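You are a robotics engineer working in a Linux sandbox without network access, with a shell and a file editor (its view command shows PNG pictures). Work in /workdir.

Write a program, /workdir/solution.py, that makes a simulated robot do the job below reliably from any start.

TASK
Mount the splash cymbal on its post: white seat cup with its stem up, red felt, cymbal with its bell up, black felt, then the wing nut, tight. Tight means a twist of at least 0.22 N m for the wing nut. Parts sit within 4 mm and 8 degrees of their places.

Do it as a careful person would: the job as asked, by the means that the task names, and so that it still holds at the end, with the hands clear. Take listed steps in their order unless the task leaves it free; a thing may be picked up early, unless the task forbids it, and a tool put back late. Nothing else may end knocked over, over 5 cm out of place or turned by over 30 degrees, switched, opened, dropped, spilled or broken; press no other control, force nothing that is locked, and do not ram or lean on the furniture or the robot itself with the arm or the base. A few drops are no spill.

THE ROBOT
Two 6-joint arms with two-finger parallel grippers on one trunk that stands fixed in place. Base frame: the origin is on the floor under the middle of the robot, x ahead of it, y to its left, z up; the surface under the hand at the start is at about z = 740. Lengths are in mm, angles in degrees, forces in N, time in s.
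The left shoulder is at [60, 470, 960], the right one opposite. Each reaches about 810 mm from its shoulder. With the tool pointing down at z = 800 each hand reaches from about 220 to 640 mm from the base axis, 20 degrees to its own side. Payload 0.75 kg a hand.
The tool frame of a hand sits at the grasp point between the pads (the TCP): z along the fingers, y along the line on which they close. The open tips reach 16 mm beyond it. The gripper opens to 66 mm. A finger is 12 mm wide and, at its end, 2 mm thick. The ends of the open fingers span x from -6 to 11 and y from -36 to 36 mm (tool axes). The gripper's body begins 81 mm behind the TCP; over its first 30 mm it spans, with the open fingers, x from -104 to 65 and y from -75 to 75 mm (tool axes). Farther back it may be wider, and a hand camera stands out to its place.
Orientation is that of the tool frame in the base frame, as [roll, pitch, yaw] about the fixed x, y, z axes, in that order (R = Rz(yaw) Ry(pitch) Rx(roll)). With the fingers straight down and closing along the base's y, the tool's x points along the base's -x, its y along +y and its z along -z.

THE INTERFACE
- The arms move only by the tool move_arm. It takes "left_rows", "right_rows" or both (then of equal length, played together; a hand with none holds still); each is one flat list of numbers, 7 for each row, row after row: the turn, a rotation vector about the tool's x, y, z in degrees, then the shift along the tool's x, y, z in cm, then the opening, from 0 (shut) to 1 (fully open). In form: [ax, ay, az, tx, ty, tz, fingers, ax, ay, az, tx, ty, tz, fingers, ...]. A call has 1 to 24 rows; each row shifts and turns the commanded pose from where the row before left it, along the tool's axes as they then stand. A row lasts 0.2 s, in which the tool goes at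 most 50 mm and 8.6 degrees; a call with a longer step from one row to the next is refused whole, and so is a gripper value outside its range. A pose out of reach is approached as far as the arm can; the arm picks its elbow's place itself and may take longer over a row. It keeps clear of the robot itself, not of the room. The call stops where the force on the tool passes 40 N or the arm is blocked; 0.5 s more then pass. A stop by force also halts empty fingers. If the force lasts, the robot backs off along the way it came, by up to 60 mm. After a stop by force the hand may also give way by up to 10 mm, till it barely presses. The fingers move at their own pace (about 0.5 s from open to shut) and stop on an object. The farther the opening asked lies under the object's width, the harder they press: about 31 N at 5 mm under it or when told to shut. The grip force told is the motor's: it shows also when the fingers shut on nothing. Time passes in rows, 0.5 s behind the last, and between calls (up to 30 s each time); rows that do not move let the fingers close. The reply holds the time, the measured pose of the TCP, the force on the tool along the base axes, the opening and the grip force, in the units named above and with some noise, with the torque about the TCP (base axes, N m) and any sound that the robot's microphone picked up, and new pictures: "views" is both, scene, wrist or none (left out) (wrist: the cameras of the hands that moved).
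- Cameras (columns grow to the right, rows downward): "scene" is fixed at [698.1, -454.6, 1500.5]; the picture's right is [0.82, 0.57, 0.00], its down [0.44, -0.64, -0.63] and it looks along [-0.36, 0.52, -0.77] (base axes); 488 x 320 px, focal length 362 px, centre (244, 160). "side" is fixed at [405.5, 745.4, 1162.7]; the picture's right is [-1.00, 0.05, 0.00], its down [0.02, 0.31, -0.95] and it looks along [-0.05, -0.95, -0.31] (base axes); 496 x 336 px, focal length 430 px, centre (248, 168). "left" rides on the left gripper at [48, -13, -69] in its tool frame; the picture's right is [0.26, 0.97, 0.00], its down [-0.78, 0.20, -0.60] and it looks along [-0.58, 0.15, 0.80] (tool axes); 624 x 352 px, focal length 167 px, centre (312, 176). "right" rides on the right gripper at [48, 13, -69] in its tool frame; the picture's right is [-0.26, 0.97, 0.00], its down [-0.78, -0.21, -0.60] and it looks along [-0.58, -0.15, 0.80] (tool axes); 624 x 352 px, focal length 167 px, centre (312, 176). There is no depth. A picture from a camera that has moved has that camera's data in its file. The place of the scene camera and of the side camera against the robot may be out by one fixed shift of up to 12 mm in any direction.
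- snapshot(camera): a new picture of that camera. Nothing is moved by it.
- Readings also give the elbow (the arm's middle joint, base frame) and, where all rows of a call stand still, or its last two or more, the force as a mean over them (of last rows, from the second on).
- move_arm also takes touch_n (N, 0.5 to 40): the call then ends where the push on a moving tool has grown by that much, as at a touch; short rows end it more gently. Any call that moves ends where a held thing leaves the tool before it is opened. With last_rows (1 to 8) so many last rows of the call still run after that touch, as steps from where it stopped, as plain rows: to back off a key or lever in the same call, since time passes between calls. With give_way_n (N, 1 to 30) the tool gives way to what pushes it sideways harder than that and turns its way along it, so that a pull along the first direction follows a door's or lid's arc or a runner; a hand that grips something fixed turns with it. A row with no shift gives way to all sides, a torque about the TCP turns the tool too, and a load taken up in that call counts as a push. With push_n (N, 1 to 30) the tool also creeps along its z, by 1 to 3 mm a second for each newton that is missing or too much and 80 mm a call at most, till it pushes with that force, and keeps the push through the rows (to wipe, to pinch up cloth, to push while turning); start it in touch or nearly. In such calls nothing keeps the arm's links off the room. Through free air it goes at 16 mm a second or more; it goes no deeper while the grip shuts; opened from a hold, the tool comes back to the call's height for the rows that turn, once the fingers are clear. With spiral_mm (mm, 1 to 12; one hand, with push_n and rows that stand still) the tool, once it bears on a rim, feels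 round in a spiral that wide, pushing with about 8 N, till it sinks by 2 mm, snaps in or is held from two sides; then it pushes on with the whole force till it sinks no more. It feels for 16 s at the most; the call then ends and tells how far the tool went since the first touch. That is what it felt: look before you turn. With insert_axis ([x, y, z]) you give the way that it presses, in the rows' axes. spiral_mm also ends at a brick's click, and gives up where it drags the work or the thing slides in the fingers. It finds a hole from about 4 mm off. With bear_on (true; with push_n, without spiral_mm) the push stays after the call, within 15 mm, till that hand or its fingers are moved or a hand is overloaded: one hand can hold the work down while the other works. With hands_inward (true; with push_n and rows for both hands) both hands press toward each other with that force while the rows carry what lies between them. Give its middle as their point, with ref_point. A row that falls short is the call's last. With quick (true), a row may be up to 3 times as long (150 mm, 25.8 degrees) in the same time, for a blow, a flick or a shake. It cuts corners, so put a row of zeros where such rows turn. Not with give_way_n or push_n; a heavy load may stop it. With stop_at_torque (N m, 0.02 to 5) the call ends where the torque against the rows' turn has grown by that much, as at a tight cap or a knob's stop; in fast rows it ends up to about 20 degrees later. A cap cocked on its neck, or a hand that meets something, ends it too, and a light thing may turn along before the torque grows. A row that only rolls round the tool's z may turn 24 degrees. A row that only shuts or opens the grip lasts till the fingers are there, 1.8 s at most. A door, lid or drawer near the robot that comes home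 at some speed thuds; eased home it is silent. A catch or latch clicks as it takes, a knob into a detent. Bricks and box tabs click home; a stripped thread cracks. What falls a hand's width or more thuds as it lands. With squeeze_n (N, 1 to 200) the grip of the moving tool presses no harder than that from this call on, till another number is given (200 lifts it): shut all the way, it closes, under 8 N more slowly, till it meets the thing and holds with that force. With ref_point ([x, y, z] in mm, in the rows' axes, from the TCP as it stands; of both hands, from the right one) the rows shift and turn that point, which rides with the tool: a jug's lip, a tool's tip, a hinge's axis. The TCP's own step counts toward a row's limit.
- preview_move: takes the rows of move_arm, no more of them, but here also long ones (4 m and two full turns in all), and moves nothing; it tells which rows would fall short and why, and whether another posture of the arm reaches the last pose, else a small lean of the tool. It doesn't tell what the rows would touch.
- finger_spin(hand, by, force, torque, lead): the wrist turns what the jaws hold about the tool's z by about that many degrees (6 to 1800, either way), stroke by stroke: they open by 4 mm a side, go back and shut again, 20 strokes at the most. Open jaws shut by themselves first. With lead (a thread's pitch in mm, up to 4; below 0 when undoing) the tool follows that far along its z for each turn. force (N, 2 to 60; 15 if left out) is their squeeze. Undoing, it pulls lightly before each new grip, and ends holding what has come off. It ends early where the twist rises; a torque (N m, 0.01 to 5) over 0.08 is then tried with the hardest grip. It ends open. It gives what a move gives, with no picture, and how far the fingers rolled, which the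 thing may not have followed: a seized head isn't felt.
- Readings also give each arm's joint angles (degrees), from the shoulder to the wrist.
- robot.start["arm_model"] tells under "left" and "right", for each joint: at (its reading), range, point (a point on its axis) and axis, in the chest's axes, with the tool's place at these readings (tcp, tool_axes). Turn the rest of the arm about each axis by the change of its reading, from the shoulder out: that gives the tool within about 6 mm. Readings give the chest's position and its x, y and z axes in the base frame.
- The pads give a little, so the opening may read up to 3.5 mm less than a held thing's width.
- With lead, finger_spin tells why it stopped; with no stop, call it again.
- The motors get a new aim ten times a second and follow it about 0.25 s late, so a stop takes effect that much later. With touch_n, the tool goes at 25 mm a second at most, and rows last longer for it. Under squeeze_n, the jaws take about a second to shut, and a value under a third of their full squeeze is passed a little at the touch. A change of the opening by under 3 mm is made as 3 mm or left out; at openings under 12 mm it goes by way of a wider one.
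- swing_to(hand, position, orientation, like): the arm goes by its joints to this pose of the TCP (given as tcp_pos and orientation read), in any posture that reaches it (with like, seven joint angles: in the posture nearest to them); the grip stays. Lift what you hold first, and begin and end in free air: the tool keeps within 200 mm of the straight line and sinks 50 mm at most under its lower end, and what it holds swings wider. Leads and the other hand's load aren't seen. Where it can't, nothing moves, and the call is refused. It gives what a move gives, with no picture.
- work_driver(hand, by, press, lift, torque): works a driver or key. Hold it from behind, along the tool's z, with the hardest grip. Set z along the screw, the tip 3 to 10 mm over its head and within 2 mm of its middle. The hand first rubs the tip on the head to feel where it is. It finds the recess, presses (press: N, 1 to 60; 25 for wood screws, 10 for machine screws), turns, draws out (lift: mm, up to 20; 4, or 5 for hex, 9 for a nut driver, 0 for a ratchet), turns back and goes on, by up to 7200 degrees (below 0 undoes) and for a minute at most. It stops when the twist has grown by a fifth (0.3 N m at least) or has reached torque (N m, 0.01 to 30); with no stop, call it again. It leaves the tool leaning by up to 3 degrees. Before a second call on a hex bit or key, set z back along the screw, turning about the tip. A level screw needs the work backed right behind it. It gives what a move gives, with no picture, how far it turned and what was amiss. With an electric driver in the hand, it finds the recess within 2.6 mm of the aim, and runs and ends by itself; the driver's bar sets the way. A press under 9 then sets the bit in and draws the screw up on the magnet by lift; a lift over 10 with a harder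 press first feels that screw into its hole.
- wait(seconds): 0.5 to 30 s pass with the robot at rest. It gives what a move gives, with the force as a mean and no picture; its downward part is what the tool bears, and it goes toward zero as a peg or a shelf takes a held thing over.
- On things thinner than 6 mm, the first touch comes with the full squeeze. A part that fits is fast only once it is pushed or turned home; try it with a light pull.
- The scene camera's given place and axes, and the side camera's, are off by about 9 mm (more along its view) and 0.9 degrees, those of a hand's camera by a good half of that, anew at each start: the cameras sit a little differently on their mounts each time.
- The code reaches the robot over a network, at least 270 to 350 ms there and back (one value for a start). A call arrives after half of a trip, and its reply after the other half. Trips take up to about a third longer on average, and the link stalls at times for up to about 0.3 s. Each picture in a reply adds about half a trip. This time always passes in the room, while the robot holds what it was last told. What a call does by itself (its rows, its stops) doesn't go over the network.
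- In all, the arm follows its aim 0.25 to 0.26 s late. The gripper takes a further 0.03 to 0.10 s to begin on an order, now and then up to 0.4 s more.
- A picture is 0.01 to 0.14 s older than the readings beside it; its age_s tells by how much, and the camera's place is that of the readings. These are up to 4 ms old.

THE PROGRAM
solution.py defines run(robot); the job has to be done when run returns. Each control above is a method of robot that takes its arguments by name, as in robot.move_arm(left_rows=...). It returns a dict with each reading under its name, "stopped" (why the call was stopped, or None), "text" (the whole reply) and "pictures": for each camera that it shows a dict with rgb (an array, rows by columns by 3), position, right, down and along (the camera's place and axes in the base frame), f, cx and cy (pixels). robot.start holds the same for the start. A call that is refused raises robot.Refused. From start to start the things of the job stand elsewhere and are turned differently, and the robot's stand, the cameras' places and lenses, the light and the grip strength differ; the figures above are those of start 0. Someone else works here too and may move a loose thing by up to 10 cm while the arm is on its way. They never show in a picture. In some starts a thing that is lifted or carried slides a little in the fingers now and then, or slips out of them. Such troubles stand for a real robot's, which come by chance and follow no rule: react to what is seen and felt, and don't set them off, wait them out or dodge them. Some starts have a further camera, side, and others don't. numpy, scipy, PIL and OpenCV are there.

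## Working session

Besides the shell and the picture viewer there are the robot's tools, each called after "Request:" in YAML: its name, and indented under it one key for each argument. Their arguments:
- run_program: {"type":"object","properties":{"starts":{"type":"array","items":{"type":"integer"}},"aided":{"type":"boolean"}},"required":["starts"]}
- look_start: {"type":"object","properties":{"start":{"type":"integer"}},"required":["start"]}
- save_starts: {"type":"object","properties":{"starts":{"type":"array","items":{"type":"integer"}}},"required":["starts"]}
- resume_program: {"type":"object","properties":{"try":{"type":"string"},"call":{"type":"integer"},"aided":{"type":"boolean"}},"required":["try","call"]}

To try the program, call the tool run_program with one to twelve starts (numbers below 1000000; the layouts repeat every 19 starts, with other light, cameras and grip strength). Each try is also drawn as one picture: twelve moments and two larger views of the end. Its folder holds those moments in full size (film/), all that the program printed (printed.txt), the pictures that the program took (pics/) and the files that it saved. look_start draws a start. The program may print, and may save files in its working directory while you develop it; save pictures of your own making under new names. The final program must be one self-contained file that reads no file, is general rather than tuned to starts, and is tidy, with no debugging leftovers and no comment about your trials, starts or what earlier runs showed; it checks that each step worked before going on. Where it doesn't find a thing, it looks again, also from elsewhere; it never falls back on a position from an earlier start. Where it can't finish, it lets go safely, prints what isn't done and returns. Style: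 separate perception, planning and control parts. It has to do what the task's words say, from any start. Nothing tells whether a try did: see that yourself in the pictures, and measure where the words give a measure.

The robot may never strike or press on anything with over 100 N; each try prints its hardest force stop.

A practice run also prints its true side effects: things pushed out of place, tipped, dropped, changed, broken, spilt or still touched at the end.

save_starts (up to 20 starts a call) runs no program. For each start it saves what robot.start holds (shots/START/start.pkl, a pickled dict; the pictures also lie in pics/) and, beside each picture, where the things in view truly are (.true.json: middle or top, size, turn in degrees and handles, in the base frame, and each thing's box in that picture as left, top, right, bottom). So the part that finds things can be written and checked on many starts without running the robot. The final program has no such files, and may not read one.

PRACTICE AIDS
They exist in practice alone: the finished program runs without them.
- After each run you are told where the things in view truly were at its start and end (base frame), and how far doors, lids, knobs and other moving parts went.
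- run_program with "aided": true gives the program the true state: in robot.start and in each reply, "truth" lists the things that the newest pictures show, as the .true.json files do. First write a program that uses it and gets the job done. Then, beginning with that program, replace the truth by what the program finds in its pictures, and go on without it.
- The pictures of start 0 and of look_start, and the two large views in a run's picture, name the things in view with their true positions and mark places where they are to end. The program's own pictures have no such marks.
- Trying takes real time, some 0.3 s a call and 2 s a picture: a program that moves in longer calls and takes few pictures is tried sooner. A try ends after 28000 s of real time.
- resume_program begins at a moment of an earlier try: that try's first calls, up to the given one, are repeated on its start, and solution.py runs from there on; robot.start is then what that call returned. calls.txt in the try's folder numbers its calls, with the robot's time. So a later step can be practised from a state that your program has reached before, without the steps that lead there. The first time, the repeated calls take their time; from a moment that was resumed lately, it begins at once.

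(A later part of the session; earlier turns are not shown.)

```bash
cd /workdir; cat src/b3_world.py; cat src/b1_shapes.py
```

```text
# ======================================================================================
# Perception: where the hands and the things truly are
# ======================================================================================

# The least likeness at which a thing counts as recognised.
RECOGNISED = {POST: 0.6, CYMBAL: 0.5, RED: 0.65, BLACK: 0.7, CUP: 0.5, NUT: 0.33}


class World:
    """A Kalman filter for the errors of each arm's readings and the places (x, y) of the things.

    An arm's errors are: joint offsets (6), sag under gravity (4), the pose of its foot (6), the
    pose of its fingers (6), and a small remainder (6) that changes as the arm moves.
    """

    ARM_SPREAD = np.r_[0.7, 1, 1, 1.8, 1.8, 2.2, [0.2] * 4, 0.5, 0.5, 0.3, 6, 6, 5,
                       0.6, 0.6, 1.5, 1.5, 1.5, 1.5, [0.15] * 3, [0.5] * 3]
    REMAINDER = slice(22, 28)

    def __init__(self, kinematics):
        count = len(self.ARM_SPREAD)
        self.kinematics = kinematics
        self.slots = {side: np.arange(count) + count * i for i, side in enumerate(SIDES)}
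        self.slots.update({name: np.arange(2) + 2 * count + 2 * i for i, name in enumerate(SHAPES)})
        self.state = np.zeros(2 * count + 2 * len(SHAPES))
        self.covariance = np.diag(np.r_[self.ARM_SPREAD, self.ARM_SPREAD, np.ones(2 * len(SHAPES))] ** 2)
        self.attitudes = {}
        self.on_post = set()
        self.last_look = {}

    # ---- the things

    def put(self, name, T, spread):
        """Note that a thing rests at about pose T, whatever was known of it before."""
        slot = self.slots[name]
        self.state[slot] = T[:2, 3]
        self.covariance[slot, :] = self.covariance[:, slot] = 0
        self.covariance[slot, slot] = spread ** 2
        self.attitudes[name] = pose(T[:3, :3], Z * T[2, 3])
        self.on_post.discard(name)

    def tie(self, name, base, attitude, play):
        """Note that a thing is centred on another, within the play."""
        slot, other = self.slots[name], self.slots[base]
        self.state[slot] = self.state[other]
        self.covariance[slot, :] = self.covariance[other, :]
        self.covariance[:, slot] = self.covariance[:, other]
        self.covariance[slot, slot] += play ** 2
        self.attitudes[name] = attitude

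    def stack(self, name, T):
        self.tie(name, POST, pose(T[:3, :3], Z * T[2, 3]), 0.3 if name in (CUP, NUT) else 0.8)
        self.on_post.add(name)

    def forget(self, name):
        self.attitudes.pop(name, None)
        self.on_post.discard(name)

    def place(self, name, state=None):
        return shift([*(self.state if state is None else state)[self.slots[name]], 0]) @ self.attitudes[name]

    def things(self, without=(), state=None):
        return [(SHAPES[name], self.place(name, state)) for name in self.attitudes if name not in without]

    def is_landmark(self, name):
        """Round things that stand level are followed by the filter; others are matched one by one."""
        return self.attitudes[name][2, 2] > 0.9999 and name not in (NUT, REST)

    def find(self, name, views, places, fallen=False):
        """Search the views for a thing and note the place that they agree on most."""
        matches = [search(self.aim(view), name, places, self.things([name, REST][:1 + (name == CYMBAL)]), fallen)
                   for view in views]
        matches = [match for match in matches if match and match.score > RECOGNISED[name]]
        if matches:
            middles = np.array([apply(match.pose, SHAPES[name].middle) for match in matches])
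            weights = np.array([match.score - 0.7 * RECOGNISED[name] for match in matches]) ** 2
            support = (norm(middles[:, None] - middles) < 40) @ weights
            self.put(name, matches[np.argmax(support + weights)].pose, 20)
        return bool(matches)

    def recognise(self, name, view, poses, reach):
        """Look in a near view for a thing within reach of one of the poses, and note its place."""
        bare, fingers = view.close_up()
        others = fingers + self.things([name, REST][:1 + (name == CYMBAL)])
        groups = [[T for T in poses if upright(T) == standing] for standing in (True, False)]
        match = best_of(rest_match(bare, name, group, reach, others) for group in groups if group)
        recognised = bool(match) and match.score > RECOGNISED[name]
        if recognised:
            self.put(name, match.pose, 3)
        return recognised

    # ---- the arms

    def _model(self, side, read, q, errors):
        """The fingers' true pose, and its step (as in nudge) for each of the errors."""
        _, points, axes = self.kinematics[side].chain(q)
        torques = self.kinematics[side].gravity(q)
        offsets = errors[:6] + np.r_[0, errors[6:10] * torques, 0]
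        T = shift(errors[13:16]) @ turn_about(points[0], errors[10:13])
        for point, axis, offset in zip(points, axes, offsets):
            T = T @ turn_about(point, axis * offset)
        T = nudge(T @ read @ pose(rot(errors[16:19]), errors[19:22]), errors[self.REMAINDER])
        turns = lambda point, axis: np.c_[axis, np.radians(np.cross(axis, T[:3, 3] - point))].T
        joints, slides = turns(points, axes), np.eye(6)[:, 3:]
        return T, np.hstack([joints, joints[:, 1:5] * torques, turns(points[0], np.eye(3)), slides,
                             np.kron(np.eye(2), T[:3, :3]), np.eye(6)])

    def true_pose(self, side, read, q):
        return self._model(side, read, q, self.state[self.slots[side]])[0]

    def reading_for(self, side, goal, q):
        """The joint angles near q that the arm reads when its fingers truly are at goal."""
        arm, read = self.kinematics[side], goal
        for _ in range(4):
            q = arm.inverse(read, q)
            read = read @ inv(self.true_pose(side, read, q)) @ goal
        return arm.inverse(read, q)

    def joint_offsets(self, side):
        return self.state[self.slots[side][:6]]

    def nominal(self, side, goals):
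        """The goals as a flawless arm would have to reach them, by the errors of foot and fingers."""
        errors = self.state[self.slots[side]]
        foot = shift(errors[13:16]) @ turn_about(self.kinematics[side].points[0], errors[10:13])
        return inv(foot) @ goals @ inv(pose(rot(errors[16:19]), errors[19:22]))

    # ---- learning from pictures

    def aim(self, view, state=None):
        """Give the view the best known pose of its camera."""
        errors = (self.state if state is None else state)[self.slots[view.side]]
        view.pose = self._model(view.side, view.read, view.q, errors)[0] @ view.mount
        return view

    def _let_remainder_change(self, view):
        step = gap(self.last_look.get(view.side, view.read), view.read)
        kept = np.exp(-0.02 - norm(step[:3]) / 30 - norm(step[3:]) / 120)
        slot = self.slots[view.side][self.REMAINDER]
        self.state[slot] *= kept
        self.covariance[slot, :] *= kept
        self.covariance[:, slot] *= kept
        self.covariance[slot, slot] += (1 - kept ** 2) * self.ARM_SPREAD[self.REMAINDER] ** 2
        self.last_look[view.side] = view.read

    def _linearise(self, view, state, marks):
        """Residuals and Jacobian of marks: (name, points on it, pixels found, normals)."""
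        tool, by_error = self._model(view.side, view.read, view.q, state[self.slots[view.side]])
        residuals, rows = [], []
        for name, offsets, found, normals in marks:
            points = self.place(name, state)[:3, 3] + offsets
            miss = lambda T: ((view.project(points, T @ view.mount) - found) * normals).sum(1)
            residuals.append(miss(tool))
            by_step = np.transpose([miss(nudge(tool, 0.01 * s)) - residuals[-1] for s in np.eye(6)]) / 0.01
            rows.append(np.zeros((len(points), len(state))))
            rows[-1][:, self.slots[view.side]] = by_step @ by_error
            rows[-1][:, self.slots[name]] = -by_step[:, 3:5]
        return np.concatenate(residuals), np.vstack(rows)

    def _outline(self, view, name, state):
        return view.outline(SHAPES[name], self.place(name, state), self.things([name], state))

    def _spot(self, view, name):
        """Search for a thing's outline around its expected place; None if too little is in view."""
        points, tangents, bounding, share = self._outline(view, name, self.state)
        points, tangents = points[bounding], tangents[bounding]
        if len(points) < 24 or share < 0.25 or norm(np.ptp(view.project(points), axis=0)) < 14:
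            return None
        middle = np.tile(points.mean(0), (2, 1))
        offsets = middle - self.place(name)[:3, 3]
        jacobian = self._linearise(view, self.state, [(name, offsets, 0, np.eye(2))])[1]
        reach = np.clip(3 * np.sqrt(np.trace(jacobian @ self.covariance @ jacobian.T)), 3, 36)
        pixels, normals = view.normals(points, tangents)
        shifts = grid(reach, 1, np.eye(2))
        width = 1.8 + 0.01 * min(reach, 15) * np.sqrt(norm(np.ptp(pixels, axis=0)))
        moved = pixels + shifts[:, None]
        scores = (view.contrast(SHAPES[name].cue, moved, normals, width) * view.shows(moved)).mean(1)
        return scores.max(), (name, offsets, view.project(middle) + shifts[np.argmax(scores)], np.eye(2))

    def _trace(self, view, name, state, reach):
        """The edges found along a thing's outline as a mark, and the share that lies close to it."""
        points, tangents = self._outline(view, name, state)[:2]
        if len(points) < 12:
            return 0.0, None
        pixels, normals = view.normals(points, tangents)
        found, good = view.trace(pixels, normals, reach)
        mark = name, points[good] - self.place(name, state)[:3, 3], found[good], normals[good]
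        return np.mean(good & (norm(found - pixels) < max(0.8, reach - 1))), mark

    def observe(self, view):
        """Learn from a view. Returns, for each landmark that should show, whether it is there."""
        self._let_remainder_change(view)
        spots = {name: self._spot(self.aim(view), name) for name in self.attitudes if self.is_landmark(name)}
        there = {name: spot[0] > 0.5 for name, spot in spots.items() if spot}
        marks = [spots[name][1] for name in there if there[name]]
        information, state = np.linalg.inv(self.covariance), self.state.copy()
        for scale in (20, 6, 3) if marks else ():
            state += robust_step(*self._linearise(view, state, marks), scale, 1.0, information, state - self.state)[0]
        for reach in (3, 2, 1.5):
            traces = {name: self._trace(self.aim(view, state), name, state, reach) for name, *_ in marks}
            there.update({name: share > (0.2 if reach > 1.5 else 0.45) for name, (share, _) in traces.items()})
            marks = [mark for name, (_, mark) in traces.items() if there[name]]
            for _ in range(2 if marks else 0):
                residual, jacobian = self._linearise(view, state, marks)
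                step, hessian = robust_step(residual, jacobian, reach / 3, 0.7, information, state - self.state)
                state += step
        if marks:
            self.state, self.covariance = state, np.linalg.inv(hessian)
        self.aim(view)
        return there


# ======================================================================================
# Perception: the room over the table
# ======================================================================================

class HeightMap:
    """How high things other than the known ones may stand: what is seen against bare table is empty."""

    CELL, TALL, ROBOT_FRONT, ROBOT_PLATE = 6.0, 280.0, 270.0, 95.0
    CORNER = np.array([120.0, -720.0, TABLE])

    def __init__(self):
        self.cells = self.CORNER + self.CELL * np.moveaxis(np.mgrid[:115, :240, :1][..., 0], 0, -1)
        self.heights = np.where(self.cells[..., 0] < self.ROBOT_FRONT, self.ROBOT_PLATE, self.TALL)
        self.carve([], [])

    def carve(self, views, things):
        for view in views:
            table = bare_table(view, things)
            for height in np.r_[0:60:6, 60:self.TALL:20]:
                points = self.cells + Z * height
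                pixels, steep = view.project(points), unit(view.pose[:3, 3] - points)[..., 2] > 0.67
                empty = steep & view.shows(pixels) & (sample(table, pixels, cv2.INTER_NEAREST) > 0)
                self.heights[empty] = np.minimum(self.heights[empty], height)
        for shape, T in things:
            self.heights[norm((self.cells - apply(T, shape.middle))[..., :2]) < 1.2 * shape.radius + 12] = 0
        levels = np.arange(1, self.TALL / self.CELL + 12) * self.CELL
        self.distances = (distance_transform_edt(levels > self.heights[..., None]) - 0.5) * self.CELL

    def clearance(self, points):
        index = np.clip(np.round((points - self.CORNER) / self.CELL - Z), 0, np.array(self.distances.shape) - 1)
        return self.distances[tuple(np.moveaxis(index.astype(int), -1, 0))]

    def table_places(self):
        """Places (x, y) on or beside the bare table, between the robot's shoulders."""
        near = cv2.dilate((self.heights == 0).astype(np.uint8), np.ones((9, 9))) > 0
        return self.cells[near & (self.cells[..., 0] < 700) & (abs(self.cells[..., 1]) < 440)][:, :2]


# ======================================================================================
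# Perception: the shapes of the things
# ======================================================================================

POST, REST = "post", "cymbal rest"
PARTS = CUP, RED, CYMBAL, BLACK, NUT = "seat cup", "red felt", "cymbal", "black felt", "wing nut"
FELTS = (RED, BLACK)
FELT_WIDTH = 37.4
ROD_TOP = 118.0
HOLE = Z * 19.5
# Heights of the undersides over the table: of the cymbal on its rest, and of the parts on the post.
ON_REST = 44.0
SEATS = {CUP: 70.0, RED: 77.6, CYMBAL: 71.8, BLACK: 92.0, NUT: 103.5}


class Shape:
    """A thing of convex pieces, with its origin in the middle of its underside and z along its hole.

    The outlines of the pieces and the closed lines show as edges; plain pieces only hide things.
    cue names the colour that sets the thing off from the table; without one, edges alone count.
    """

    def __init__(self, cue, pieces, lines=(), plain=()):
        self.cue, self.pieces, self.lines = cue, pieces, list(lines)
        self.solids = [np.unique(ConvexHull(piece).equations.round(3), axis=0) for piece in (*pieces, *plain)]
        self.columns = [(norm(piece[:, :2]).max(), piece[:, 2].max()) for piece in (*pieces, *plain)]
        self.corners = np.vstack([*pieces, *plain])
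        self.radius, self.height = np.max(self.columns, axis=0)
        self.middle = Z * np.vstack(pieces)[:, 2].max() / 2

    def blocks(self, starts, ends):
        """Which of the straight ways from starts to ends pass through the thing."""
        blocked = np.zeros(len(starts), bool)
        for planes in self.solids:
            a, b = (points @ planes[:, :3].T + planes[:, 3] + 0.15 for points in (starts, ends))
            cut = a / np.where(a == b, 1e-9, a - b)
            enter = np.where(a > 0, np.where(b < 0, cut, 2), 0).max(1)
            blocked |= enter < np.where((a <= 0) & (b > 0), cut, 1).min(1)
        return blocked

    def contains(self, points):
        return np.any([(points @ planes[:, :3].T + planes[:, 3] < 0.4).all(1) for planes in self.solids], axis=0)

    def outline(self, eye, up):
        """The edge points seen from the eye, their tangents, and which of them bound the thing.

        Chrome mirrors the table in its sides, so only the edges of its upper faces count.
        """
        sight = unit(self.middle - eye)
        right = unit(np.cross(sight, Z + 0.01 * X))
        loops = []
        for piece in self.pieces:
            seen = (piece - eye) @ np.c_[right, np.cross(sight, right), sight]
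            flat = (500 * seen[:, :2] / np.maximum(seen[:, 2:], 1)).astype(np.float32)
            loops.append(piece[cv2.convexHull(flat, clockwise=True, returnPoints=False)[:, 0]])
        edges = [along_loop(loop, 1.6 + self.radius / 40) for loop in loops + self.lines]
        points, tangents = (np.vstack(part) for part in zip(*edges))
        outer = np.arange(len(points)) < sum(len(edge[0]) for edge in edges[:len(loops)])
        visible = ~self.blocks(points, eye[None])
        if self.cue == "chrome":
            visible &= ~self.contains(points + 3 * up)
        bounding = outer & ~self.blocks(points, 2 * points - eye)
        return points[visible], tangents[visible], bounding[visible]

    def resting(self, tip):
        """The thing's pose when it is tipped about x and lies with its middle over the origin."""
        R = rot(X * tip)
        return pose(R, np.r_[-(R @ self.middle)[:2], -(self.corners @ R[2]).min()])


def lathe(*profile):
    return np.vstack([ring(radius, z, 120 if radius > 35 else 48) for radius, z in profile])


def cylinder(radius, foot, top):
    return lathe((radius, foot), (radius, top))


def felt_shape(cue, width=FELT_WIDTH):
    """A felt, pressed to an oval of this width along y."""
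    squash = np.array([1, width / FELT_WIDTH, 1])
    return Shape(cue, [cylinder(FELT_WIDTH / 2, 0, 12) * squash], [ring(6.8, z) * squash for z in (0, 12)])


def nut_shape(cue):
    wing = np.array([(10.3, 0, 3), (20, 0, 8.5), (23.5, 0, 20), (22, 0, 24.5), (17, 0, 25), (14.5, 0, 24), (10, 0, 14)])
    faces = [[wing * [side, 1, 1] + Y * y for y in (-2.5, 2.5)] for side in (1, -1)]
    return Shape(cue, [cylinder(10.5, 0, 14), *map(np.vstack, faces)],
                 [*faces[0], *faces[1], *(ring(radius, z) for radius in (4, 10.5) for z in (0, 14))])


SHAPES = {
    POST: Shape("dark", [cylinder(41.9, 0, 4.7)],
                plain=[cylinder(15, 4.7, 21), cylinder(12.5, 21, 69.9), cylinder(4.2, 70, ROD_TOP)]),
    REST: Shape(None, [cylinder(40, 0, 15)], plain=[cylinder(17, 15, 62), cylinder(5, 62, 70)]),
    CUP: Shape("white", [cylinder(20, 0, 7.4), lathe((5.8, 7.4), (5.8, 30.5), (4.8, 32))], [ring(4.1, 32)]),
    RED: felt_shape("red"),
    BLACK: felt_shape("dark"),
    CYMBAL: Shape("gold", [lathe((76, 0), (76, 1), (32, 9.5)), lathe((32, 9.5), (25, 17.5), (20, 19.5))],
                  [ring(6.7, 19.5)]),
    NUT: nut_shape("chrome"),
}
NUT_FROM_NEAR = nut_shape(None)
# The angle by which a part is tipped when it lies on its side.
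TIPPED = {CUP: 121, RED: 90, BLACK: 90, NUT: 90}


def upright(T):
    return T[2, 2] > 0.9


def attitudes(name, fallen):
    """The poses in which a thing may rest with its middle over the table's origin."""
    shape = SHAPES[name]
    turned = lambda tip, angles: [pose(rot(Z * angle), Z * TABLE) @ shape.resting(tip) for angle in angles]
    if name == NUT:
        return turned(90, range(0, 360, 10)) + turned(0, range(0, 180, 10))
    if name == CYMBAL:
        return [shift(Z * (TABLE + height)) for height in (ON_REST, 0)[:1 + fallen]]
    return turned(0, [0]) + (turned(TIPPED[name], range(0, 360, 12)) if fallen and name != POST else [])
```

```bash
cd /workdir; cat src/b2_pictures.py; cat dev/harness.py; cat dev/x1.py; cat d.sh mk.sh rs.sh
```

```text
# ======================================================================================
# Perception: pictures, and finding shapes in them
# ======================================================================================

def sample(image, pixels, method=cv2.INTER_LINEAR):
    rows = pixels.reshape(-1, pixels.shape[-2], 2).astype(np.float32)
    values = [cv2.remap(image, part, None, method, borderMode=cv2.BORDER_REPLICATE)
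              for part in np.array_split(rows, 1 + len(rows) // 30000)]
    return np.concatenate(values).reshape(pixels.shape[:-1] + image.shape[2:])


def camera_pose(data):
    return pose(Rotation.from_matrix(np.c_[data["right"], data["down"], data["along"]]).as_matrix(), data["position"])


Outline = namedtuple("Outline", "points tangents bounding share")
Match = namedtuple("Match", "score pose")


class Picture:
    """One camera's picture; pose is where the camera is believed to have been."""

    def __init__(self, data):
        self.rgb = data["rgb"].astype(np.float32)
        self.f = data["f"]
        self.centre = np.array([data["cx"], data["cy"]]) - 0.5
        self.size = np.array(self.rgb.shape[1::-1])
        self.pose = camera_pose(data)
        self.free = np.ones(self.rgb.shape[:2], np.uint8)
        self.smooth = cv2.GaussianBlur(self.rgb, (0, 0), 0.8)
        r, g, b = np.moveaxis(np.log(self.smooth + 10), 2, 0)
        glare = np.clip((self.smooth.min(2) - 190) / 40, 0, 1)
        vivid = cv2.dilate(np.maximum(r - b - 0.75, 0), np.ones((3, 3)))
        self.cues = {"red": r - g, "dark": -r, "white": 2.5 * r - g - 7 * vivid, "gold": 2.2 * r - g - 0.6 * b,
                     "chrome": 4 * (r - g) + 0.6 * glare - 12 * vivid}

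    @cached_property
    def grain(self):
        """Cosine and sine of twice the angle of the edges' normals, fading where there is no edge."""
        dx, dy = (cv2.Sobel(np.sqrt(self.smooth), -1, *order, scale=1 / 8) for order in ((1, 0), (0, 1)))
        xx, yy, xy = (dx * dx).sum(2), (dy * dy).sum(2), (dx * dy).sum(2)
        return np.dstack([xx - yy, 2 * xy]) / (xx + yy + 0.08)[..., None]

    def project(self, points, camera=None):
        local = apply(inv(self.pose if camera is None else camera), points)
        return self.centre + self.f * local[..., :2] / np.maximum(local[..., 2:], 1e-3)

    def pixel_size(self, points):
        """How many mm a pixel covers at the points."""
        return np.maximum(apply(inv(self.pose), points)[..., 2], 30) / self.f

    def shows(self, pixels, border=3):
        inside = ((pixels >= border) & (pixels < self.size - 1 - border)).all(-1)
        u, v = np.moveaxis(np.clip(np.round(pixels), 0, self.size - 1).astype(int), -1, 0)
        return inside & (self.free[v, u] > 0)

    def cover(self, points, margin=2):
        """Mark the convex hull of the points as hiding what lies behind it."""
        hull = cv2.convexHull(np.clip(self.project(points), -5000, 5000).round().astype(np.int32))
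        cv2.fillConvexPoly(self.free, hull, 0)
        cv2.polylines(self.free, [hull], True, 0, 2 * margin + 1)

    def unhidden(self, points, others):
        """Which points are in view, behind neither the hand nor one of the others (shape, pose)."""
        eye, keep = self.pose[:3, 3], self.shows(self.project(points))
        for shape, T in others:
            near = keep & (norm(np.cross(unit(points - eye), T[:3, 3] - eye)) < norm(shape.corners).max())
            if near.any():
                keep[near] = ~shape.blocks(apply(inv(T), points[near]), apply(inv(T), eye[None]))
        return keep

    def outline(self, shape, T, others=()):
        """The edges of a thing at pose T that are in view, and their share of all that face the camera."""
        points, tangents, bounding = shape.outline(apply(inv(T), self.pose[:3, 3]), T[2, :3])
        points, tangents = apply(T, points), tangents @ T[:3, :3].T
        keep = self.unhidden(points, others)
        return Outline(points[keep], tangents[keep], bounding[keep], keep.mean() if len(keep) else 0.0)

    def normals(self, points, tangents):
        """The pixels of points on an edge, and the edge's outward normals there."""
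        pixels = self.project(points)
        along = unit(self.project(points + 0.05 * tangents) - pixels)
        return pixels, np.c_[-along[:, 1], along[:, 0]]

    def trace(self, pixels, normals, reach):
        """The strongest edge near each pixel along its normal: where it is, and whether there is one."""
        steps = np.arange(-reach - 1, reach + 1.01, 0.25)
        line = pixels[:, None] + steps[:, None] * normals[:, None]
        across = np.c_[-normals[:, 1], normals[:, 0]][:, None]
        colours = sum(sample(self.rgb, line + k * across, cv2.INTER_CUBIC) for k in (-0.7, 0, 0.7)) / 3
        slope, steps = norm(colours[:, 6:] - colours[:, :-6]), steps[4:-4]
        before, middle, after = slope[:, :-2], slope[:, 1:-1], slope[:, 2:]
        peaks = (middle >= before) & (middle > after)
        best = np.arange(len(pixels)), np.argmax(peaks * middle * np.exp(-0.5 * (steps / reach) ** 2), 1)
        bend = np.minimum(before[best] - 2 * middle[best] + after[best], -1e-6)
        offset = steps[best[1]] + np.clip(0.125 * (before[best] - after[best]) / bend, -0.2, 0.2)
        return pixels + offset[:, None] * normals, peaks.any(1) & (middle[best] > 14)

    def contrast(self, cue, pixels, normals, width=2.0):
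        """By how much the cue is stronger inside an outline than outside, from -1 to 1."""
        image = self.cues[cue]
        step = sample(image, pixels - width * normals) - sample(image, pixels + width * normals)
        return np.clip(step / 0.4, -1, 1)

    def likeness(self, cue, outline, shifts):
        """How well the outline, moved by each of the shifts, agrees with the edges and colours; 1 at best."""
        points, tangents, bounding, _ = outline
        normals = self.normals(points, tangents)[1]
        pixels = self.project(points + shifts[:, None])
        shown = self.shows(pixels)
        doubled = np.c_[normals[:, 0] ** 2 - normals[:, 1] ** 2, 2 * normals[:, 0] * normals[:, 1]]
        edges = ((sample(self.grain, pixels) * doubled).sum(2) * shown).mean(1)
        if cue is None or not bounding.any():
            return edges
        colours = self.contrast(cue, pixels[:, bounding], normals[bounding]) * shown[:, bounding]
        return (edges + colours.mean(1)) / 2


def best_of(matches):
    return max(filter(None, matches), key=lambda match: match.score, default=None)


def best_match(picture, shape, poses, shifts, others=()):
    """The best match among all poses and shifts; None if too little is in view."""
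    matches = []
    for T in poses:
        outline = picture.outline(shape, T, others)
        if len(outline.points) >= 24 and outline.share > 0.3:
            scores = picture.likeness(shape.cue, outline, shifts) * np.sqrt(outline.share)
            matches.append(Match(scores.max(), shift(shifts[np.argmax(scores)]) @ T))
    return best_of(matches)


def robust_step(residual, jacobian, scale, sigma, information, error):
    """One Gauss-Newton step against outliers; error is the estimate's distance from its prior."""
    weight = 1 / (1 + (residual / scale) ** 2) / sigma ** 2
    hessian = information + jacobian.T @ (jacobian * weight[:, None])
    return -np.linalg.solve(hessian, jacobian.T @ (weight * residual) + information @ error), hessian


def fit_pose(picture, outline, start, prior, spread, axes=np.eye(3), reaches=(3, 2, 1.5, 1.5)):
    """Refine a rigid thing's pose so that its edges lie on the picture's.

    outline(T) gives edge points and tangents; spread is the prior's, in turns about and shifts along
    the given axes. Returns the pose and the share of the outline that has an edge on it.
    """
    frame = np.kron(np.eye(2), axes)
    information = frame @ np.diag(np.power(spread, -2.0)) @ frame.T
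    T, share = start, 0.0
    for reach in reaches:
        points, tangents = outline(T)[:2]
        if len(points) < 8:
            return T, 0.0
        pixels, normals = picture.normals(points, tangents)
        found, good = picture.trace(pixels, normals, reach)
        local = apply(inv(T), points)
        miss = lambda P: ((picture.project(apply(P, local)) - found) * normals).sum(1) * good
        for _ in range(3):
            residual = miss(T)
            jacobian = np.transpose([miss(nudge(T, 0.01 * step)) - residual for step in np.eye(6)]) / 0.01
            T = nudge(T, robust_step(residual, jacobian, reach / 4, 0.5, information, gap(prior, T))[0])
        share = np.mean(good & (abs(miss(T)) < 0.6))
    return T, share


def refine(picture, shape, T, spread, others, axes=np.eye(3)):
    T = fit_pose(picture, lambda P: picture.outline(shape, P, others), T, T, spread, axes)[0]
    return best_match(picture, shape, [T], np.zeros((1, 3)), others)


def likely_spots(picture, name, places, others, count):
    """Those of the places (x, y) at which a blob of the thing's size and colour stands out most."""
    shape = SHAPES[name]
    middles = np.c_[places, np.full(len(places), TABLE + shape.middle[2] * 0.7 + ON_REST * (name == CYMBAL))]
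    inner = np.vstack([ring(shape.radius * k, 0, 8) for k in (0.45, 0.75)])
    pixels = picture.project(middles[:, None] + np.vstack([inner, ring(shape.radius * 1.15 + 9, 0, 12)]))
    values = sample(picture.cues[shape.cue], pixels)
    around = np.sort(values[:, len(inner):], axis=1)[:, 8:9]
    scores = np.tanh((values[:, :len(inner)] - around) / 0.4).mean(1) * (picture.shows(pixels).mean(1) > 0.7)
    scores *= 1 - norm(sample(picture.grain, pixels[:, len(inner):])).mean(1)
    likely = (scores > 0.08) & (picture.pixel_size(middles) < 2.2 + shape.radius / 60)
    for other, T in others:
        likely &= norm(places - apply(T, other.middle)[:2]) > (other.radius + 14) * (T[2, 3] < TABLE + 20)
    likely[likely] = picture.unhidden(middles[likely], others)
    spots = []
    while len(spots) < count and likely.any():
        spots.append(places[np.argmax(scores * likely)])
        likely &= norm(places - spots[-1]) > shape.radius + 10
    return spots


def rest_match(picture, name, poses, reach, others):
    """The likeness and pose of a thing that rests within reach of one of the poses; None if out of view."""
    step = picture.pixel_size(poses[0][:3, 3])
    shape = NUT_FROM_NEAR if name == NUT and upright(poses[0]) and step < 0.8 else SHAPES[name]
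    match = best_match(picture, shape, poses, grid(reach, max(step, reach / 9), (X, Y)), others)
    spin = 8 if name == NUT or not upright(poses[0]) else 0.01
    return match and refine(picture, shape, match.pose, [0.01, 0.01, spin, 5, 5, 0.01], others)


def search(picture, name, places, others, fallen):
    """The likeness and pose of what looks most like the thing at the places (x, y); None if nothing does."""
    matches = [rest_match(picture, name, [shift([*spot, 0]) @ T for T in attitudes(name, fallen)], 12, others)
               for spot in likely_spots(picture, name, places, others, 3)]
    return best_of(match for match in matches if match and picture.outline(SHAPES[name], match.pose, others).share > 0.85)


def bare_table(picture, things):
    """The mask of the smooth, evenly tinted area that surrounds the things (shape, pose)."""
    seeds = np.vstack([ring(shape.radius + k, TABLE, 12) + np.r_[T[:2, 3], 0] for shape, T in things for k in (15, 40)])
    u, v = picture.project(seeds[picture.unhidden(seeds, things)]).round().astype(int).T
    if len(u) < 10:
        return np.zeros_like(picture.free)
    logs = np.log(cv2.GaussianBlur(picture.rgb, (0, 0), 1.3) + 10)
    hue = logs[..., ::2] - logs[..., 1:2]
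    slope = np.hypot(*(cv2.Sobel(logs[..., 1], -1, *order, scale=1 / 8) for order in ((1, 0), (0, 1))))
    plain = (norm(hue - np.median(hue[v, u], axis=0)) < 0.09) & (slope < 0.03) & (picture.free > 0)
    labels = cv2.connectedComponents(cv2.erode(plain.astype(np.uint8), np.ones((3, 3))), connectivity=4)[1]
    votes = np.bincount(labels[v, u], minlength=labels.max() + 1)
    votes[0] = 0
    return cv2.dilate((votes >= 5)[labels].astype(np.uint8), np.ones((5, 5))) & picture.free


# ======================================================================================
# Perception: the fingers
# ======================================================================================

# Corners of one finger in the tool frame, with y measured from its pad.
FINGER_EDGES = [((8.0, 0.1, 16.1), (-1.65, 0.0, 16.0), np.linspace(0.2, 0.8, 6)),
                ((-1.65, 0.0, 16.0), (-18.1, 4.55, -30.0), np.linspace(0.08, 1, 20)),
                ((13.0, 12.35, -8.0), (8.0, 1.95, 16.1), np.linspace(0, 0.92, 20))]
FINGER_HULLS = [[(8, 0, 16), (8, 2, 16), (-1.7, 0, 16), (-1.7, 2, 16), (-28, 7, -58), (20, 7, -45),
                 (16, 19, -23), (-25, 40, -50)],
                [(21, 6, -30), (21, 41, -42), (19, 30, -30), (27, 6, -50), (27, 42, -50), (-28, 7, -60), (-28, 42, -60),
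                 (24, 6, -70), (24, 42, -70)]]


def both_fingers(points, opening):
    points = np.add(points, Y * opening / 2)
    return points, points * [1, -1, 1]


def finger_outline(opening):
    points = np.vstack([np.add(a, np.outer(t, np.subtract(b, a))) for a, b, t in FINGER_EDGES])
    tangents = np.vstack([np.tile(unit(np.subtract(b, a)), (len(t), 1)) for a, b, t in FINGER_EDGES])
    return np.vstack(both_fingers(points, opening)), np.vstack([tangents, tangents * [-1, 1, -1]])


def find_fingers(picture, tool, opening):
    """The pose of the fingers that the picture shows near the pose read, and how well it fits."""
    points, tangents = finger_outline(opening)
    outline = lambda T: (apply(T, points), tangents @ T[:3, :3].T)
    normals = picture.normals(*outline(tool))[1]
    shifts = grid(15, 1.5, (X, Y, Z))
    pixels = picture.project(outline(tool)[0] + shifts[:, None])
    best = shifts[np.argmax(picture.contrast("dark", pixels, normals).mean(1))]
    return fit_pose(picture, outline, shift(best) @ tool, tool, [0.4] * 3 + [5] * 3, reaches=(4, 3, 2, 1.5))


def finger_shape(opening):
    return Shape(None, [finger for hull in FINGER_HULLS for finger in both_fingers(hull, opening)])


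class View(Picture):
    """A picture from a hand's camera, with that arm's readings and its fingers masked."""

    def __init__(self, data, side, read, q, opening, mount):
        super().__init__(data)
        self.side, self.read, self.q, self.opening, self.mount = side, read, q, opening, mount
        self.fingers = finger_shape(opening + 1)
        for finger in self.fingers.pieces:
            self.cover(apply(self.tool, finger))

    @property
    def tool(self):
        return self.pose @ inv(self.mount)

    def close_up(self):
        """The picture without masks, and the fingers as a thing that hides only what is behind them."""
        bare = copy(self)
        bare.free = np.ones_like(self.free)
        return bare, [(self.fingers, self.tool)]


# ======================================================================================
# Perception: parts in the hand and on the post
# ======================================================================================

def shape_in_hand(name, opening):
    if name in FELTS:
        return felt_shape(SHAPES[name].cue, np.clip(opening + 1, 28, FELT_WIDTH))
    return NUT_FROM_NEAR if name == NUT else SHAPES[name]


def fit_in_hand(view, shape, expected, others):
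    """The pose of a part that may have slid or tipped between the pads, and how well it fits."""
    bare, fingers = view.close_up()
    axes, others = view.tool[:3, :3], fingers + others
    match = best_match(bare, shape, [expected], grid(8, 0.7, axes.T[::2]), others)
    fits = [fit_pose(bare, lambda T: bare.outline(shape, T, others), start, expected, [2, 8, 2, 3, 0.7, 3], axes, (5, 3, 2, 1.5))
            for start in (expected, match.pose if match else expected)]
    return max(fits, key=lambda fit: fit[1])


def fit_cymbal(view, expected, others):
    """The pose of the cymbal near the expected one, and how well it fits."""
    bare, fingers = view.close_up()
    shape, others = SHAPES[CYMBAL], fingers + others
    match = best_match(bare, shape, [expected], grid(14, 2, (X, Y, Z)), others)
    return fit_pose(bare, lambda T: bare.outline(shape, T, others), match.pose if match else expected, expected,
                    [8, 8, 0.1, 10, 10, 10], reaches=(8, 5, 3, 2, 1.5))


def find_on_post(name, view, seat, others):
    """The likeness and pose of a small part somewhere on the rod, at or over its seat."""
    bare, fingers = view.close_up()
    shape, others = NUT_FROM_NEAR if name == NUT else SHAPES[name], fingers + others
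    rises = np.arange(-2, TABLE + ROD_TOP - seat[2, 3], 0.7)
    shifts = (np.outer(rises, Z)[:, None] + grid(1.4, 0.7, (X, Y))).reshape(-1, 3)
    poses = [seat @ turn(Z * angle) for angle in (range(0, 180, 5) if name == NUT else [0])]
    match = best_match(bare, shape, poses, shifts, others)
    return match and refine(bare, shape, match.pose, [2, 2, 4, 0.7, 0.7, 4], others)


# ---- dev harness
import pickle, builtins, traceback, os, zlib, base64
np.set_printoptions(precision=1,suppress=True,linewidth=220)
_f=open('dev.txt','w'); _S={}
def dbg(*a): builtins.print(f"#{_S['r'].n}",*a,file=_f,flush=True)
def print(*a): builtins.print(*a); dbg('PRINT',*a)
TN={'seat cup':CUP,'red cymbal felt':RED,'black cymbal felt':BLACK,'splash cymbal':CYMBAL,'wing nut':NUT}
VIEWS=[]; SAGS=[]; CHECK={}; RESUME=None
class Spy:
    def __init__(s,robot): s.r=robot; s.start=robot.start; s.Refused=robot.Refused; s.n=0; s.t=0; s.truth={}; s.calls=[]; s._tr(robot.start)
    def _tr(s,r):
        for t in r.get('truth') or []: s.truth[TN.get(t['name'],t['name'])]=dict(t,n=s.n)
    def __getattr__(s,name):
        def f(**k):
            try: r=getattr(s.r,name)(**k)
            except s.Refused as e: dbg('REFUSED',name,str(e)[:200]); raise
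            s.n+=1; s.t=r.get('t',s.t); s._tr(r); s.last=r
            s.calls.append((name,k,{a:b for a,b in r.items() if a!='pictures'}))
            extra=[l[:150] for l in r.get('text','').split('\n') if l and not l.startswith(('left_','right_','t:','chest','picture','left joints','right joints','stops so far','stopped in'))]
            if name!='snapshot' and (extra or r.get('stopped')): dbg('  !',name,(r.get('stopped') or '')[:90],*extra)
            return r
        return f
def tru(name):
    t=_S['r'].truth.get(name)
    return '' if t is None or t['n']!=_S['r'].n else f"true {np.array(t['centre']).astype(int)} y{t['yaw']:.0f} t{t['tilt']:.0f} z{t['foot_top_z'][0]-TABLE:.0f}"
def dp(name,T): return f"{apply(T,SHAPES[name].middle)} y{heading_of(T[:3,0]):.0f} t{angle_between(T[:3,2],Z):.0f}"
def hook(owner,name,after=None,before=None):
    old=getattr(owner,name) if owner else globals()[name]
    def new(*a,**k):
        if before: before(*a,**k)
        r=old(*a,**k)
        if after: after(r,*a,**k)
        return r
    setattr(owner,name,new) if owner else globals().__setitem__(name,new)
def _pack(e):
    v=e.pop('v',None)
    if v: e.update(side=v.side,read=v.read,q=v.q,opening=v.opening,mount=v.mount,pose=v.pose,f=v.f,centre=v.centre,jpg=cv2.imencode('.jpg',v.rgb.astype(np.uint8)[...,::-1],[cv2.IMWRITE_JPEG_QUALITY,97,cv2.IMWRITE_JPEG_SAMPLING_FACTOR,cv2.IMWRITE_JPEG_SAMPLING_FACTOR_444])[1])
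def _view(v,arm):
    if VIEWS and len(VIEWS)>12: _pack(VIEWS[-1])
    VIEWS.append(dict(n=_S['r'].n,v=v,fits=[],truth=dict(_S['r'].truth)))
hook(Arm,'photograph',_view)
def _obs(there,W,v):
    e=[e for e in VIEWS if e.get('v') is v][0]; e.update(things={n:W.place(n) for n in W.attitudes},there=dict(there),on=set(W.on_post))
    dbg('  look',v.side[0],v.tool[:3,3].round(),'corr',gap(_S['T0'],v.tool)[3:],''.join({CYMBAL:'y'}.get(k,k[0] if k!=CUP else 'c').upper() if x else {CYMBAL:'y'}.get(k,k[0] if k!=CUP else 'c') for k,x in there.items()))
hook(World,'observe',_obs,lambda W,v:_S.update(T0=W.aim(v).tool))
def _fit(name,T): VIEWS[-1]['fits'].append((name,T))
hook(World,'find',lambda r,W,n,*a,**k: dbg('find',n,r and dp(n,W.place(n)),tru(n)))
hook(None,'rest_match',lambda r,p,n,*a: _S.__setitem__('sc',_S.get('sc',[])+[r and round(float(r.score),2)]))
hook(World,'recognise',lambda r,W,n,*a: (dbg('recognise',n,_S['sc'],r and dp(n,W.place(n)),tru(n)),r and _fit(n,W.place(n))),lambda *a:_S.update(sc=[]))
hook(None,'fit_in_hand',lambda r,v,sh,E,o: (lambda n:(dbg('  hand',n,f'{r[1]:.2f}','d',gap(inv(v.tool)@E,inv(v.tool)@r[0]),dp(n,r[0]),tru(n),'op',v.opening),_fit(n,r[0])))(_S['j'].load.name))
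hook(None,'fit_cymbal',lambda r,v,E,o: (dbg('  cymbal',f'{r[1]:.2f}','d',gap(E,r[0]),dp(CYMBAL,r[0]),tru(CYMBAL)),_fit(CYMBAL,r[0])))
hook(None,'find_on_post',lambda r,n,v,s,o: (dbg('  onpost',n,r and f'{r.score:.2f} {gap(s,r.pose)[3:]} y{heading_of(r.pose[:3,0]):.0f} t{angle_between(r.pose[:3,2],Z):.0f}',tru(n)),r and _fit(n,r.pose)))
def _plan(m,name,*a):
    T=m.start@m.grasp.hand; G=m.goal@m.grasp.hand
    dbg('PLAN',name,m.grasp.side,f"{m.cost:.0f} w{m.grasp.width} t{angle_between(T[:3,2],-Z):.0f} h{heading_of(T[:3,2]):.0f} at {m.start[:2,3]} ->",'post' if m.mounts else (m.goal[:2,3],'up' if upright(m.goal) else 'lie'),f"t{angle_between(G[:3,2],-Z):.0f} h{heading_of(G[:3,2]):.0f}")
hook(None,'plan_part',_plan)
hook(None,'plan_cymbal',lambda g,*a: dbg('PLAN cymbal',g.side,g.roll,g.taking,g.placing,round(g.cost))); hook(None,'plan_orbit',lambda g,*a: dbg('PLAN orbit',g.side,g.tilt,round(g.middle),g.span))
def _follow(r,a,poses,free=True,**k):
    m=gap(poses[-1],a.pose)
    if not free or norm(m[3:])>4: dbg('  move',a.side[0],'' if free else 'contact',a.pose[:3,3],'miss',m,'F',a.force,*(('M',round(a.torque[2],2),'op',a.opening) if k else ()))
hook(Arm,'follow',_follow)
hook(Arm,'_learn_sag',None,lambda a,t: SAGS.append((_S['r'].calls[-1][0],a.side,a.q-a.aim,t,a.kinematics.gravity(a.q),a.extra_sag.copy())))
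hook(Arm,'settle',lambda r,a,g,*x: norm(_S['m'])>1.5 and dbg('  settle',_S['m'],gap(g,a.pose)[3:]),lambda a,g,*x:_S.update(m=gap(g,a.pose)[3:]))
hook(Arm,'grip',lambda r,a,o,**k: o==0 and dbg('  grip',a.opening))
hook(Arm,'seek',lambda r,a,*x: dbg('  seek',a.pose[:3,3]))
hook(Job,'__init__',lambda r,j,robot:_S.update(j=j))
hook(Room,'route',lambda r,*a: len(r)>1 and dbg('  route',len(r)))
def _check(j,name,step):
    w=j.world
    if _S['r'].n not in CHECK: dbg('STEP',name,step.__name__)
    CHECK[_S['r'].n]=pickle.dumps(dict(world={k:v for k,v in vars(w).items() if k!='kinematics'},heights=j.height_map.heights.astype(np.int16),
        arms={s:{k:v for k,v in vars(a).items() if k not in('robot','world','kinematics')} for s,a in j.arms.items()},
        job={k:v for k,v in vars(j).items() if k in('last_at','tight')},model=_S['model'],n=_S['r'].n))
hook(Job,'persist',None,_check)
def _resume(robot,c):
    robot.n=c['n']; robot.start={'chest position':[0,0,960],'arm_model':c['model']}
    def init(a,r,side,world): a.robot,a.world,a.kinematics=r,world,world.kinematics[side]; vars(a).update(c['arms'][side])
    Arm.__init__=init
    def survey(j):
        vars(j.world).update(c['world']); vars(j).update(c['job']); j.height_map.heights=c['heights'].astype(float); j.height_map.carve([],[])
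    Job.survey=survey; Job.find_all=lambda j,v:None; cw=Job.clear_way; Job.clear_way=lambda j:(setattr(Job,"clear_way",cw), None if j.world.on_post else cw(j))
_run=run
def run(robot):
    robot=_S['r']=Spy(robot)
    if RESUME: _resume(robot,pickle.loads(zlib.decompress(base64.b64decode(RESUME))))
    _S['model']=robot.start['arm_model']
    try: _run(robot)
    except Exception: dbg(traceback.format_exc()); builtins.print('CRASH',traceback.format_exc()[-300:])
    finally:
        dbg('END t',robot.t); j=_S['j']
        for e in VIEWS: _pack(e)
        pickle.dump(dict(views=VIEWS,calls=robot.calls,model=_S['model'],state=j.world.state,cov=j.world.covariance,heights=j.height_map.heights,sags=SAGS,check=CHECK),open('log.pkl','wb'))

def _exp(j):
    R=_S['r']; arm=j.arms['left']; arm._note(R.r.start if 'left_tcp_pos' in R.r.start else R.wait(seconds=0.5)); 
    other=j.arms['right']; other._note(R.wait(seconds=0.5)); other.aim=other.q.copy(); arm._note(R.last); arm.fingers=1; arm.relax(); R.n=349
    w=j.world; w.forget(NUT); wings,nut=j.see_nut(arm); wings,nut=j.see_nut(arm)
    H=lambda az,h=10.5,on=GRIP: hand_at(nut+Z*h,hand_axes(az,0),on)
    def M(): r=R.wait(seconds=0.5); return r['left_ft_torque'][2]
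    def spin(total,step,tag):
        out=[]
        for k in range(int(total/step)):
            arm._send([np.r_[0,0,step,0,0,0]]); out.append(f'{heading_of(arm.pose[:3,1])-90:.0f}:{arm.torque[2]:.2f}'+(f'/{arm.opening:.0f}' if tag!='fork' else ''))
            if abs(arm.torque[2])>0.9 or arm.stopped: break
        dbg(tag,*out); arm.relax(); arm.grip(66)
    def go(az,*a):
        now=wrap(heading_of(arm.pose[:3,1])-90+60)-60
        arm.follow([H(x,*a) for x in np.linspace(now,az,25)]); arm.settle(H(az,*a),1)
    arm.line(H(heading_of(arm.pose[:3,1])-90,14),5)
    def fine(n,step=0.4):
        out=[]
        for k in range(n):
            arm._send([np.r_[0,0,step,0,0,0]]); out.append(f'{arm.torque[2]:.2f}')
            if abs(arm.torque[2])>1.2: break
        dbg(f'{heading_of(arm.pose[:3,1])-90+47:.1f}',*out)
    a=wings%180; go(a-30); arm.grip(25)
    arm._send([np.r_[0,0,5,0,0,0]]*3)
    for k in range(11):
        arm._send([np.r_[0,0,3,0,0,0]]*5); fine(9)
        if abs(arm.torque[2])>1.2: break
    for k in range(4):
        fine(14)
        if abs(arm.torque[2])>1.2: break
    arm._send([np.r_[0,0,-3,0,0,0]]*2); j.see_nut(arm)
    arm._send([np.r_[0,0,-3,0,0,0]]*28); j.see_nut(arm)
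    for k in range(3): fine(14,-0.4)
    j.see_nut(arm)
    for k in range(5): arm._send([np.r_[0,0,-3,0,0,0]]*7); fine(9,-0.4)
    arm.relax(); arm.grip(66); j.see_nut(arm)
def _jr(j):
    j.survey()
    for n in PARTS[:4]: j.world.stack(n,j.seat(n))
    _exp(j)
Job.run=_jr
#!/bin/bash
# compact dev log of the newest run (or the given one)
r=${1:+$(ls -d /workdir/runs/*$1 | tail -1)}; r=${r:-$(ls -d /workdir/runs/* | tail -1)}; sed 's/  */ /g; s/\[ /[/g; s/ \]/]/g; s/\. / /g; s/\.\]/]/g; s/; the commanded pose.*//' $r/dev.txt
#!/bin/bash
# usage: mk.sh [extra files]; "final" leaves out the harness
cd /workdir; if [ "$1" = final ]; then cat src/[a-e]*.py > solution.py; else cat src/[a-e]*.py dev/harness.py "$@" > solution.py; fi; python -m py_compile solution.py && rm -rf __pycache__
#!/bin/bash
# usage: rs.sh RUN CALL [extra files]: build solution.py that resumes from the checkpoint
cd /workdir; r=$1; n=$2; shift 2; ./mk.sh "$@"; python - $r $n <<'P'
import pickle,sys,zlib,base64
C=pickle.load(open(f'/workdir/runs/{sys.argv[1]}/log.pkl','rb'))['check']
open('/workdir/solution.py','a').write('\nRESUME=%r\n'%base64.b64encode(zlib.compress(C[int(sys.argv[2])])))
P
```

```bash
cd /workdir; ./d.sh 032_start1 | cut -c1-260; ls runs/032_start1 runs/032_start1/pics; ./d.sh 030_start1 | cut -c1-400
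```

```text
#350 look l [511 99 868] corr [0.1 -1.3 -0.7] YB
#350 onpost wing nut 0.45 [-0.5 -0.8 0.1] y115 t1 true [510 100 857] y114 t0 z104
#351 look l [512 99 868] corr [-0 -0 -0] YB
#351 onpost wing nut 0.48 [0.1 -1.5 -0.4] y114 t0 true [510 100 857] y114 t0 z104
#367 98.7 0.15 0.16 0.23 0.27 0.27 0.32 0.31 0.11 0.01
#377 80.5 0.04 0.04 0.04 0.03 0.07 0.04 0.03 0.06 0.04
#387 61.5 0.08 0.04 0.06 0.05 0.09 0.02 0.04 0.05 0.06
#397 43.1 0.01 0.04 0.01 0.06 0.00 0.01 -0.02 0.01 0.02
#407 24.4 0.05 0.06 -0.01 0.05 0.03 0.02 0.07 0.03 0.06
#417 5.7 0.01 0.01 0.04 0.00 0.02 -0.01 0.02 0.02 0.01
#427 -13.2 0.00 0.03 0.00 0.02 0.01 0.02 0.02 0.01 0.01
#437 -31.4 0.00 -0.01 0.06 0.05 0.04 0.01 0.00 0.02 0.06
#447 -50.0 0.02 0.01 -0.01 -0.02 0.01 0.00 0.01 0.01 -0.01
#457 -68.6 0.02 0.00 0.00 0.03 0.03 0.01 0.00 0.01 0.01
#467 -87.4 0.02 0.02 0.02 -0.01 0.00 0.03 0.02 0.00 0.03
#481 -93.2 -0.01 0.03 0.00 -0.05 -0.02 -0.01 0.03 -0.01 0.02 0.00 -0.01 0.01 -0.02 -0.01
#495 -99.0 -0.02 0.04 0.04 0.02 -0.04 -0.04 0.02 0.01 0.03 0.04 0.01 0.00 0.00 0.02
#509 -104.2 0.01 0.03 -0.03 0.04 0.03 0.05 0.04 0.00 0.01 -0.01 -0.01 -0.02 -0.03 0.02
#523 -109.8 -0.01 -0.02 0.01 0.02 0.00 0.01 0.03 0.03 0.01 -0.01 0.03 0.04 0.05 0.02
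#525 look l [513 101 884] corr [0.2 0.3 0] Yb
#525 onpost wing nut 0.51 [0.7 0.1 2.3] y33 t1 true [510 100 857] y33 t0 z104
#528 look l [512 101 883] corr [-0.1 -0.3 0.2] YB
#528 onpost wing nut 0.49 [0.1 -0.3 -0.8] y71 t3 true [510 100 856] y71 t0 z104
#542 -14.9 -0.01 0.02 -0.07 0.00 0.02 -0.01 -0.01 -0.01 -0.02 -0.03 -0.02 -0.04 -0.02 0.00
#556 -9.1 0.00 0.02 -0.01 0.02 -0.04 0.01 -0.04 -0.01 -0.04 -0.04 0.00 0.01 -0.01 0.00
#570 -3.6 -0.02 0.00 -0.08 -0.03 -0.03 -0.05 -0.02 -0.05 -0.01 0.01 -0.02 -0.03 -0.02 -0.02
#571 look l [514 102 884] corr [0.1 -0.1 -0.2] YB
#571 onpost wing nut 0.40 [0.1 -0.5 -1.1] y80 t2 true [510 100 856] y79 t0 z104
#581 21.0 -0.01 -0.04 0.01 0.02 -0.01 0.00 0.00 0.00 -0.01
#591 45.4 -0.03 0.00 0.01 0.00 0.02 -0.05 -0.02 0.03 -0.01
#601 70.1 -0.04 0.02 -0.03 -0.01 -0.02 -0.01 -0.02 -0.04 -0.02
#611 94.5 -0.04 0.00 -0.01 0.03 -0.05 0.01 -0.02 -0.05 -0.05
#621 119.2 -0.02 -0.02 0.01 -0.02 -0.07 -0.02 -0.03 -0.01 -0.04
#624 look l [513 100 887] corr [0 0.4 0.1] Yb
#624 onpost wing nut 0.47 [-0.7 -0.5 -0] y97 t1 true [510 100 856] y98 t0 z104
#627 route 3
#630 END t 1043.3
runs/032_start1:
calls.txt
dev.txt
film
film.png
log.pkl
pics
printed.txt
solution.py

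runs/032_start1/pics:
396_left.json
396_left.png
399_left.json
399_left.png
400_left.json
400_left.png
578_left.json
578_left.png
582_left.json
582_left.png
625_left.json
625_left.png
680_left.json
680_left.png
#350 look l [512 99 868] corr [0.1 -1.3 -0.7] YB
#350 onpost wing nut 0.48 [0.2 -1.7 -0.5] y114 t0 true [510 100 857] y114 t0 z104
#351 look l [512 99 868] corr [-0 -0.1 -0] YB
#351 onpost wing nut 0.48 [0.1 -1.6 -0.6] y114 t0 true [510 100 857] y114 t0 z104
#356 settle [-0.9 -2.1 3] [1.4 0.1 2.1]
#372 fork -101:0.02 -107:0.00 -113:0.04 -119:0.08 -125:0.05 -131:0.08 -137:0.06 -143:0.07 -149:0.15 -154:0.13 -160:0.05 -166:0.10 -173:0.11 -178:0.13 -185:0.07
#375 look l [514 96 875] corr [0.4 0.4 0.6] Yb
#375 onpost wing nut 0.38 [1.2 -0.1 3.3] y23 t1 true [510 100 856] y23 t0 z103
#379 move l [510.8 102.2 864.6] miss [0.6 1 0.1 -4 1.1 -5.6] F [-7.3 5.7 -0.7]
#380 move l [519.3 98.1 877.5] miss [-0.7 -1.3 -0.4 4.5 -3 7.3] F [-1.1 1.5 -1.5]
#380 settle [2.1 0.9 1.7] [4.5 -3 7.3]
#381 grip 0.0
#397 boss 36:-0.02/0 33:-0.02/0 31:0.00/0 28:0.00/0 26:0.00/0 23:-0.01/0 21:0.01/0 18:0.03/0 16:-0.01/0 13:0.02/0 10:-0.01/0 8:0.04/0 6:0.01/0 3:-0.01/0 1:0.00/0 -2:0.00/0
#400 look l [522 98 888] corr [-0 -0.3 -0.4] Yb
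#400 onpost wing nut 0.41 [0.8 -0.2 -1.4] y23 t1 true [510 100 857] y23 t0 z104
#403 settle [1 -1.9 2.6] [0.6 -0.2 0]
#414 tips -69:0.06/46 -71:0.08/46 -74:0.05/46 -77:0.05/46 -79:0.09/46 -82:0.04/46 -84:0.08/46 -87:0.01/46 -89:0.04/46 -92:0.06/46
#417 look l [512 97 874] corr [-0 -0.1 -0.2] YB
#417 onpost wing nut 0.44 [-0.4 -1.3 -2] y-2 t2 true [510 100 857] y-1 t0 z104
#421 move l [512.5 99.6 859.7] miss [0.6 0.7 -0.1 -2.5 2.3 -5.3] F [1.9 -1.4 0.4]
#438 fork -37:0.02 -43:0.02 -47:0.16 -51:0.08 -57:0.04 -62:0.06 -67:0.05 -72:0.05 -77:0.05 -82:0.06 -87:0.14 -92:0.02 -97:0.13 -102:0.13 -106:0.53 -107:1.49
#441 look l [511 98 860] corr [-0.3 -0.2 0.2] YB
#441 onpost wing nut 0.53 [-0.9 -1 -1.7] y121 t2 true [510 100 856] y-58 t0 z103
#444 grip 20.8
#456 boss -46:0.14/21 -48:0.09/21 -51:0.06/21 -54:0.07/20 -56:0.09/20 -58:0.15/20 -61:0.24/20 -62:0.28/20 -65:0.30/20 -68:0.26/21 -71:0.23/21 -73:0.23/21
#459 look l [511 96 866] corr [0.1 0.2 0.3] YB
#459 onpost wing nut 0.48 [-0.4 -0 -0.5] y121 t2 true [510 100 856] y-58 t0 z103
#463 settle [0.4 1.5 1.5] [0.9 -1.5 2.4]
#473 ! move_arm stopped in row 1 (left hand): the held thing left the tool
#473 tips 31:0.38/46 29:0.43/46 27:0.38/46 25:0.36/46 23:0.34/46 21:0.19/46 18:0.04/43 16:0.08/43 14:-0.01/41
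#476 look l [514 99 868] corr [0.2 0.1 -0.1] Yb
#476 onpost wing nut 0.45 [-0.3 0.4 -1.3] y132 t1 true [510 100 856] y-48 t0 z103
#477 move l [512.8 99.8 912.6] miss [0 0.2 -0.1 -0.9 0.4 -8.4] F [-1.2 1.3 0.3]
#480 END t 899.5
```

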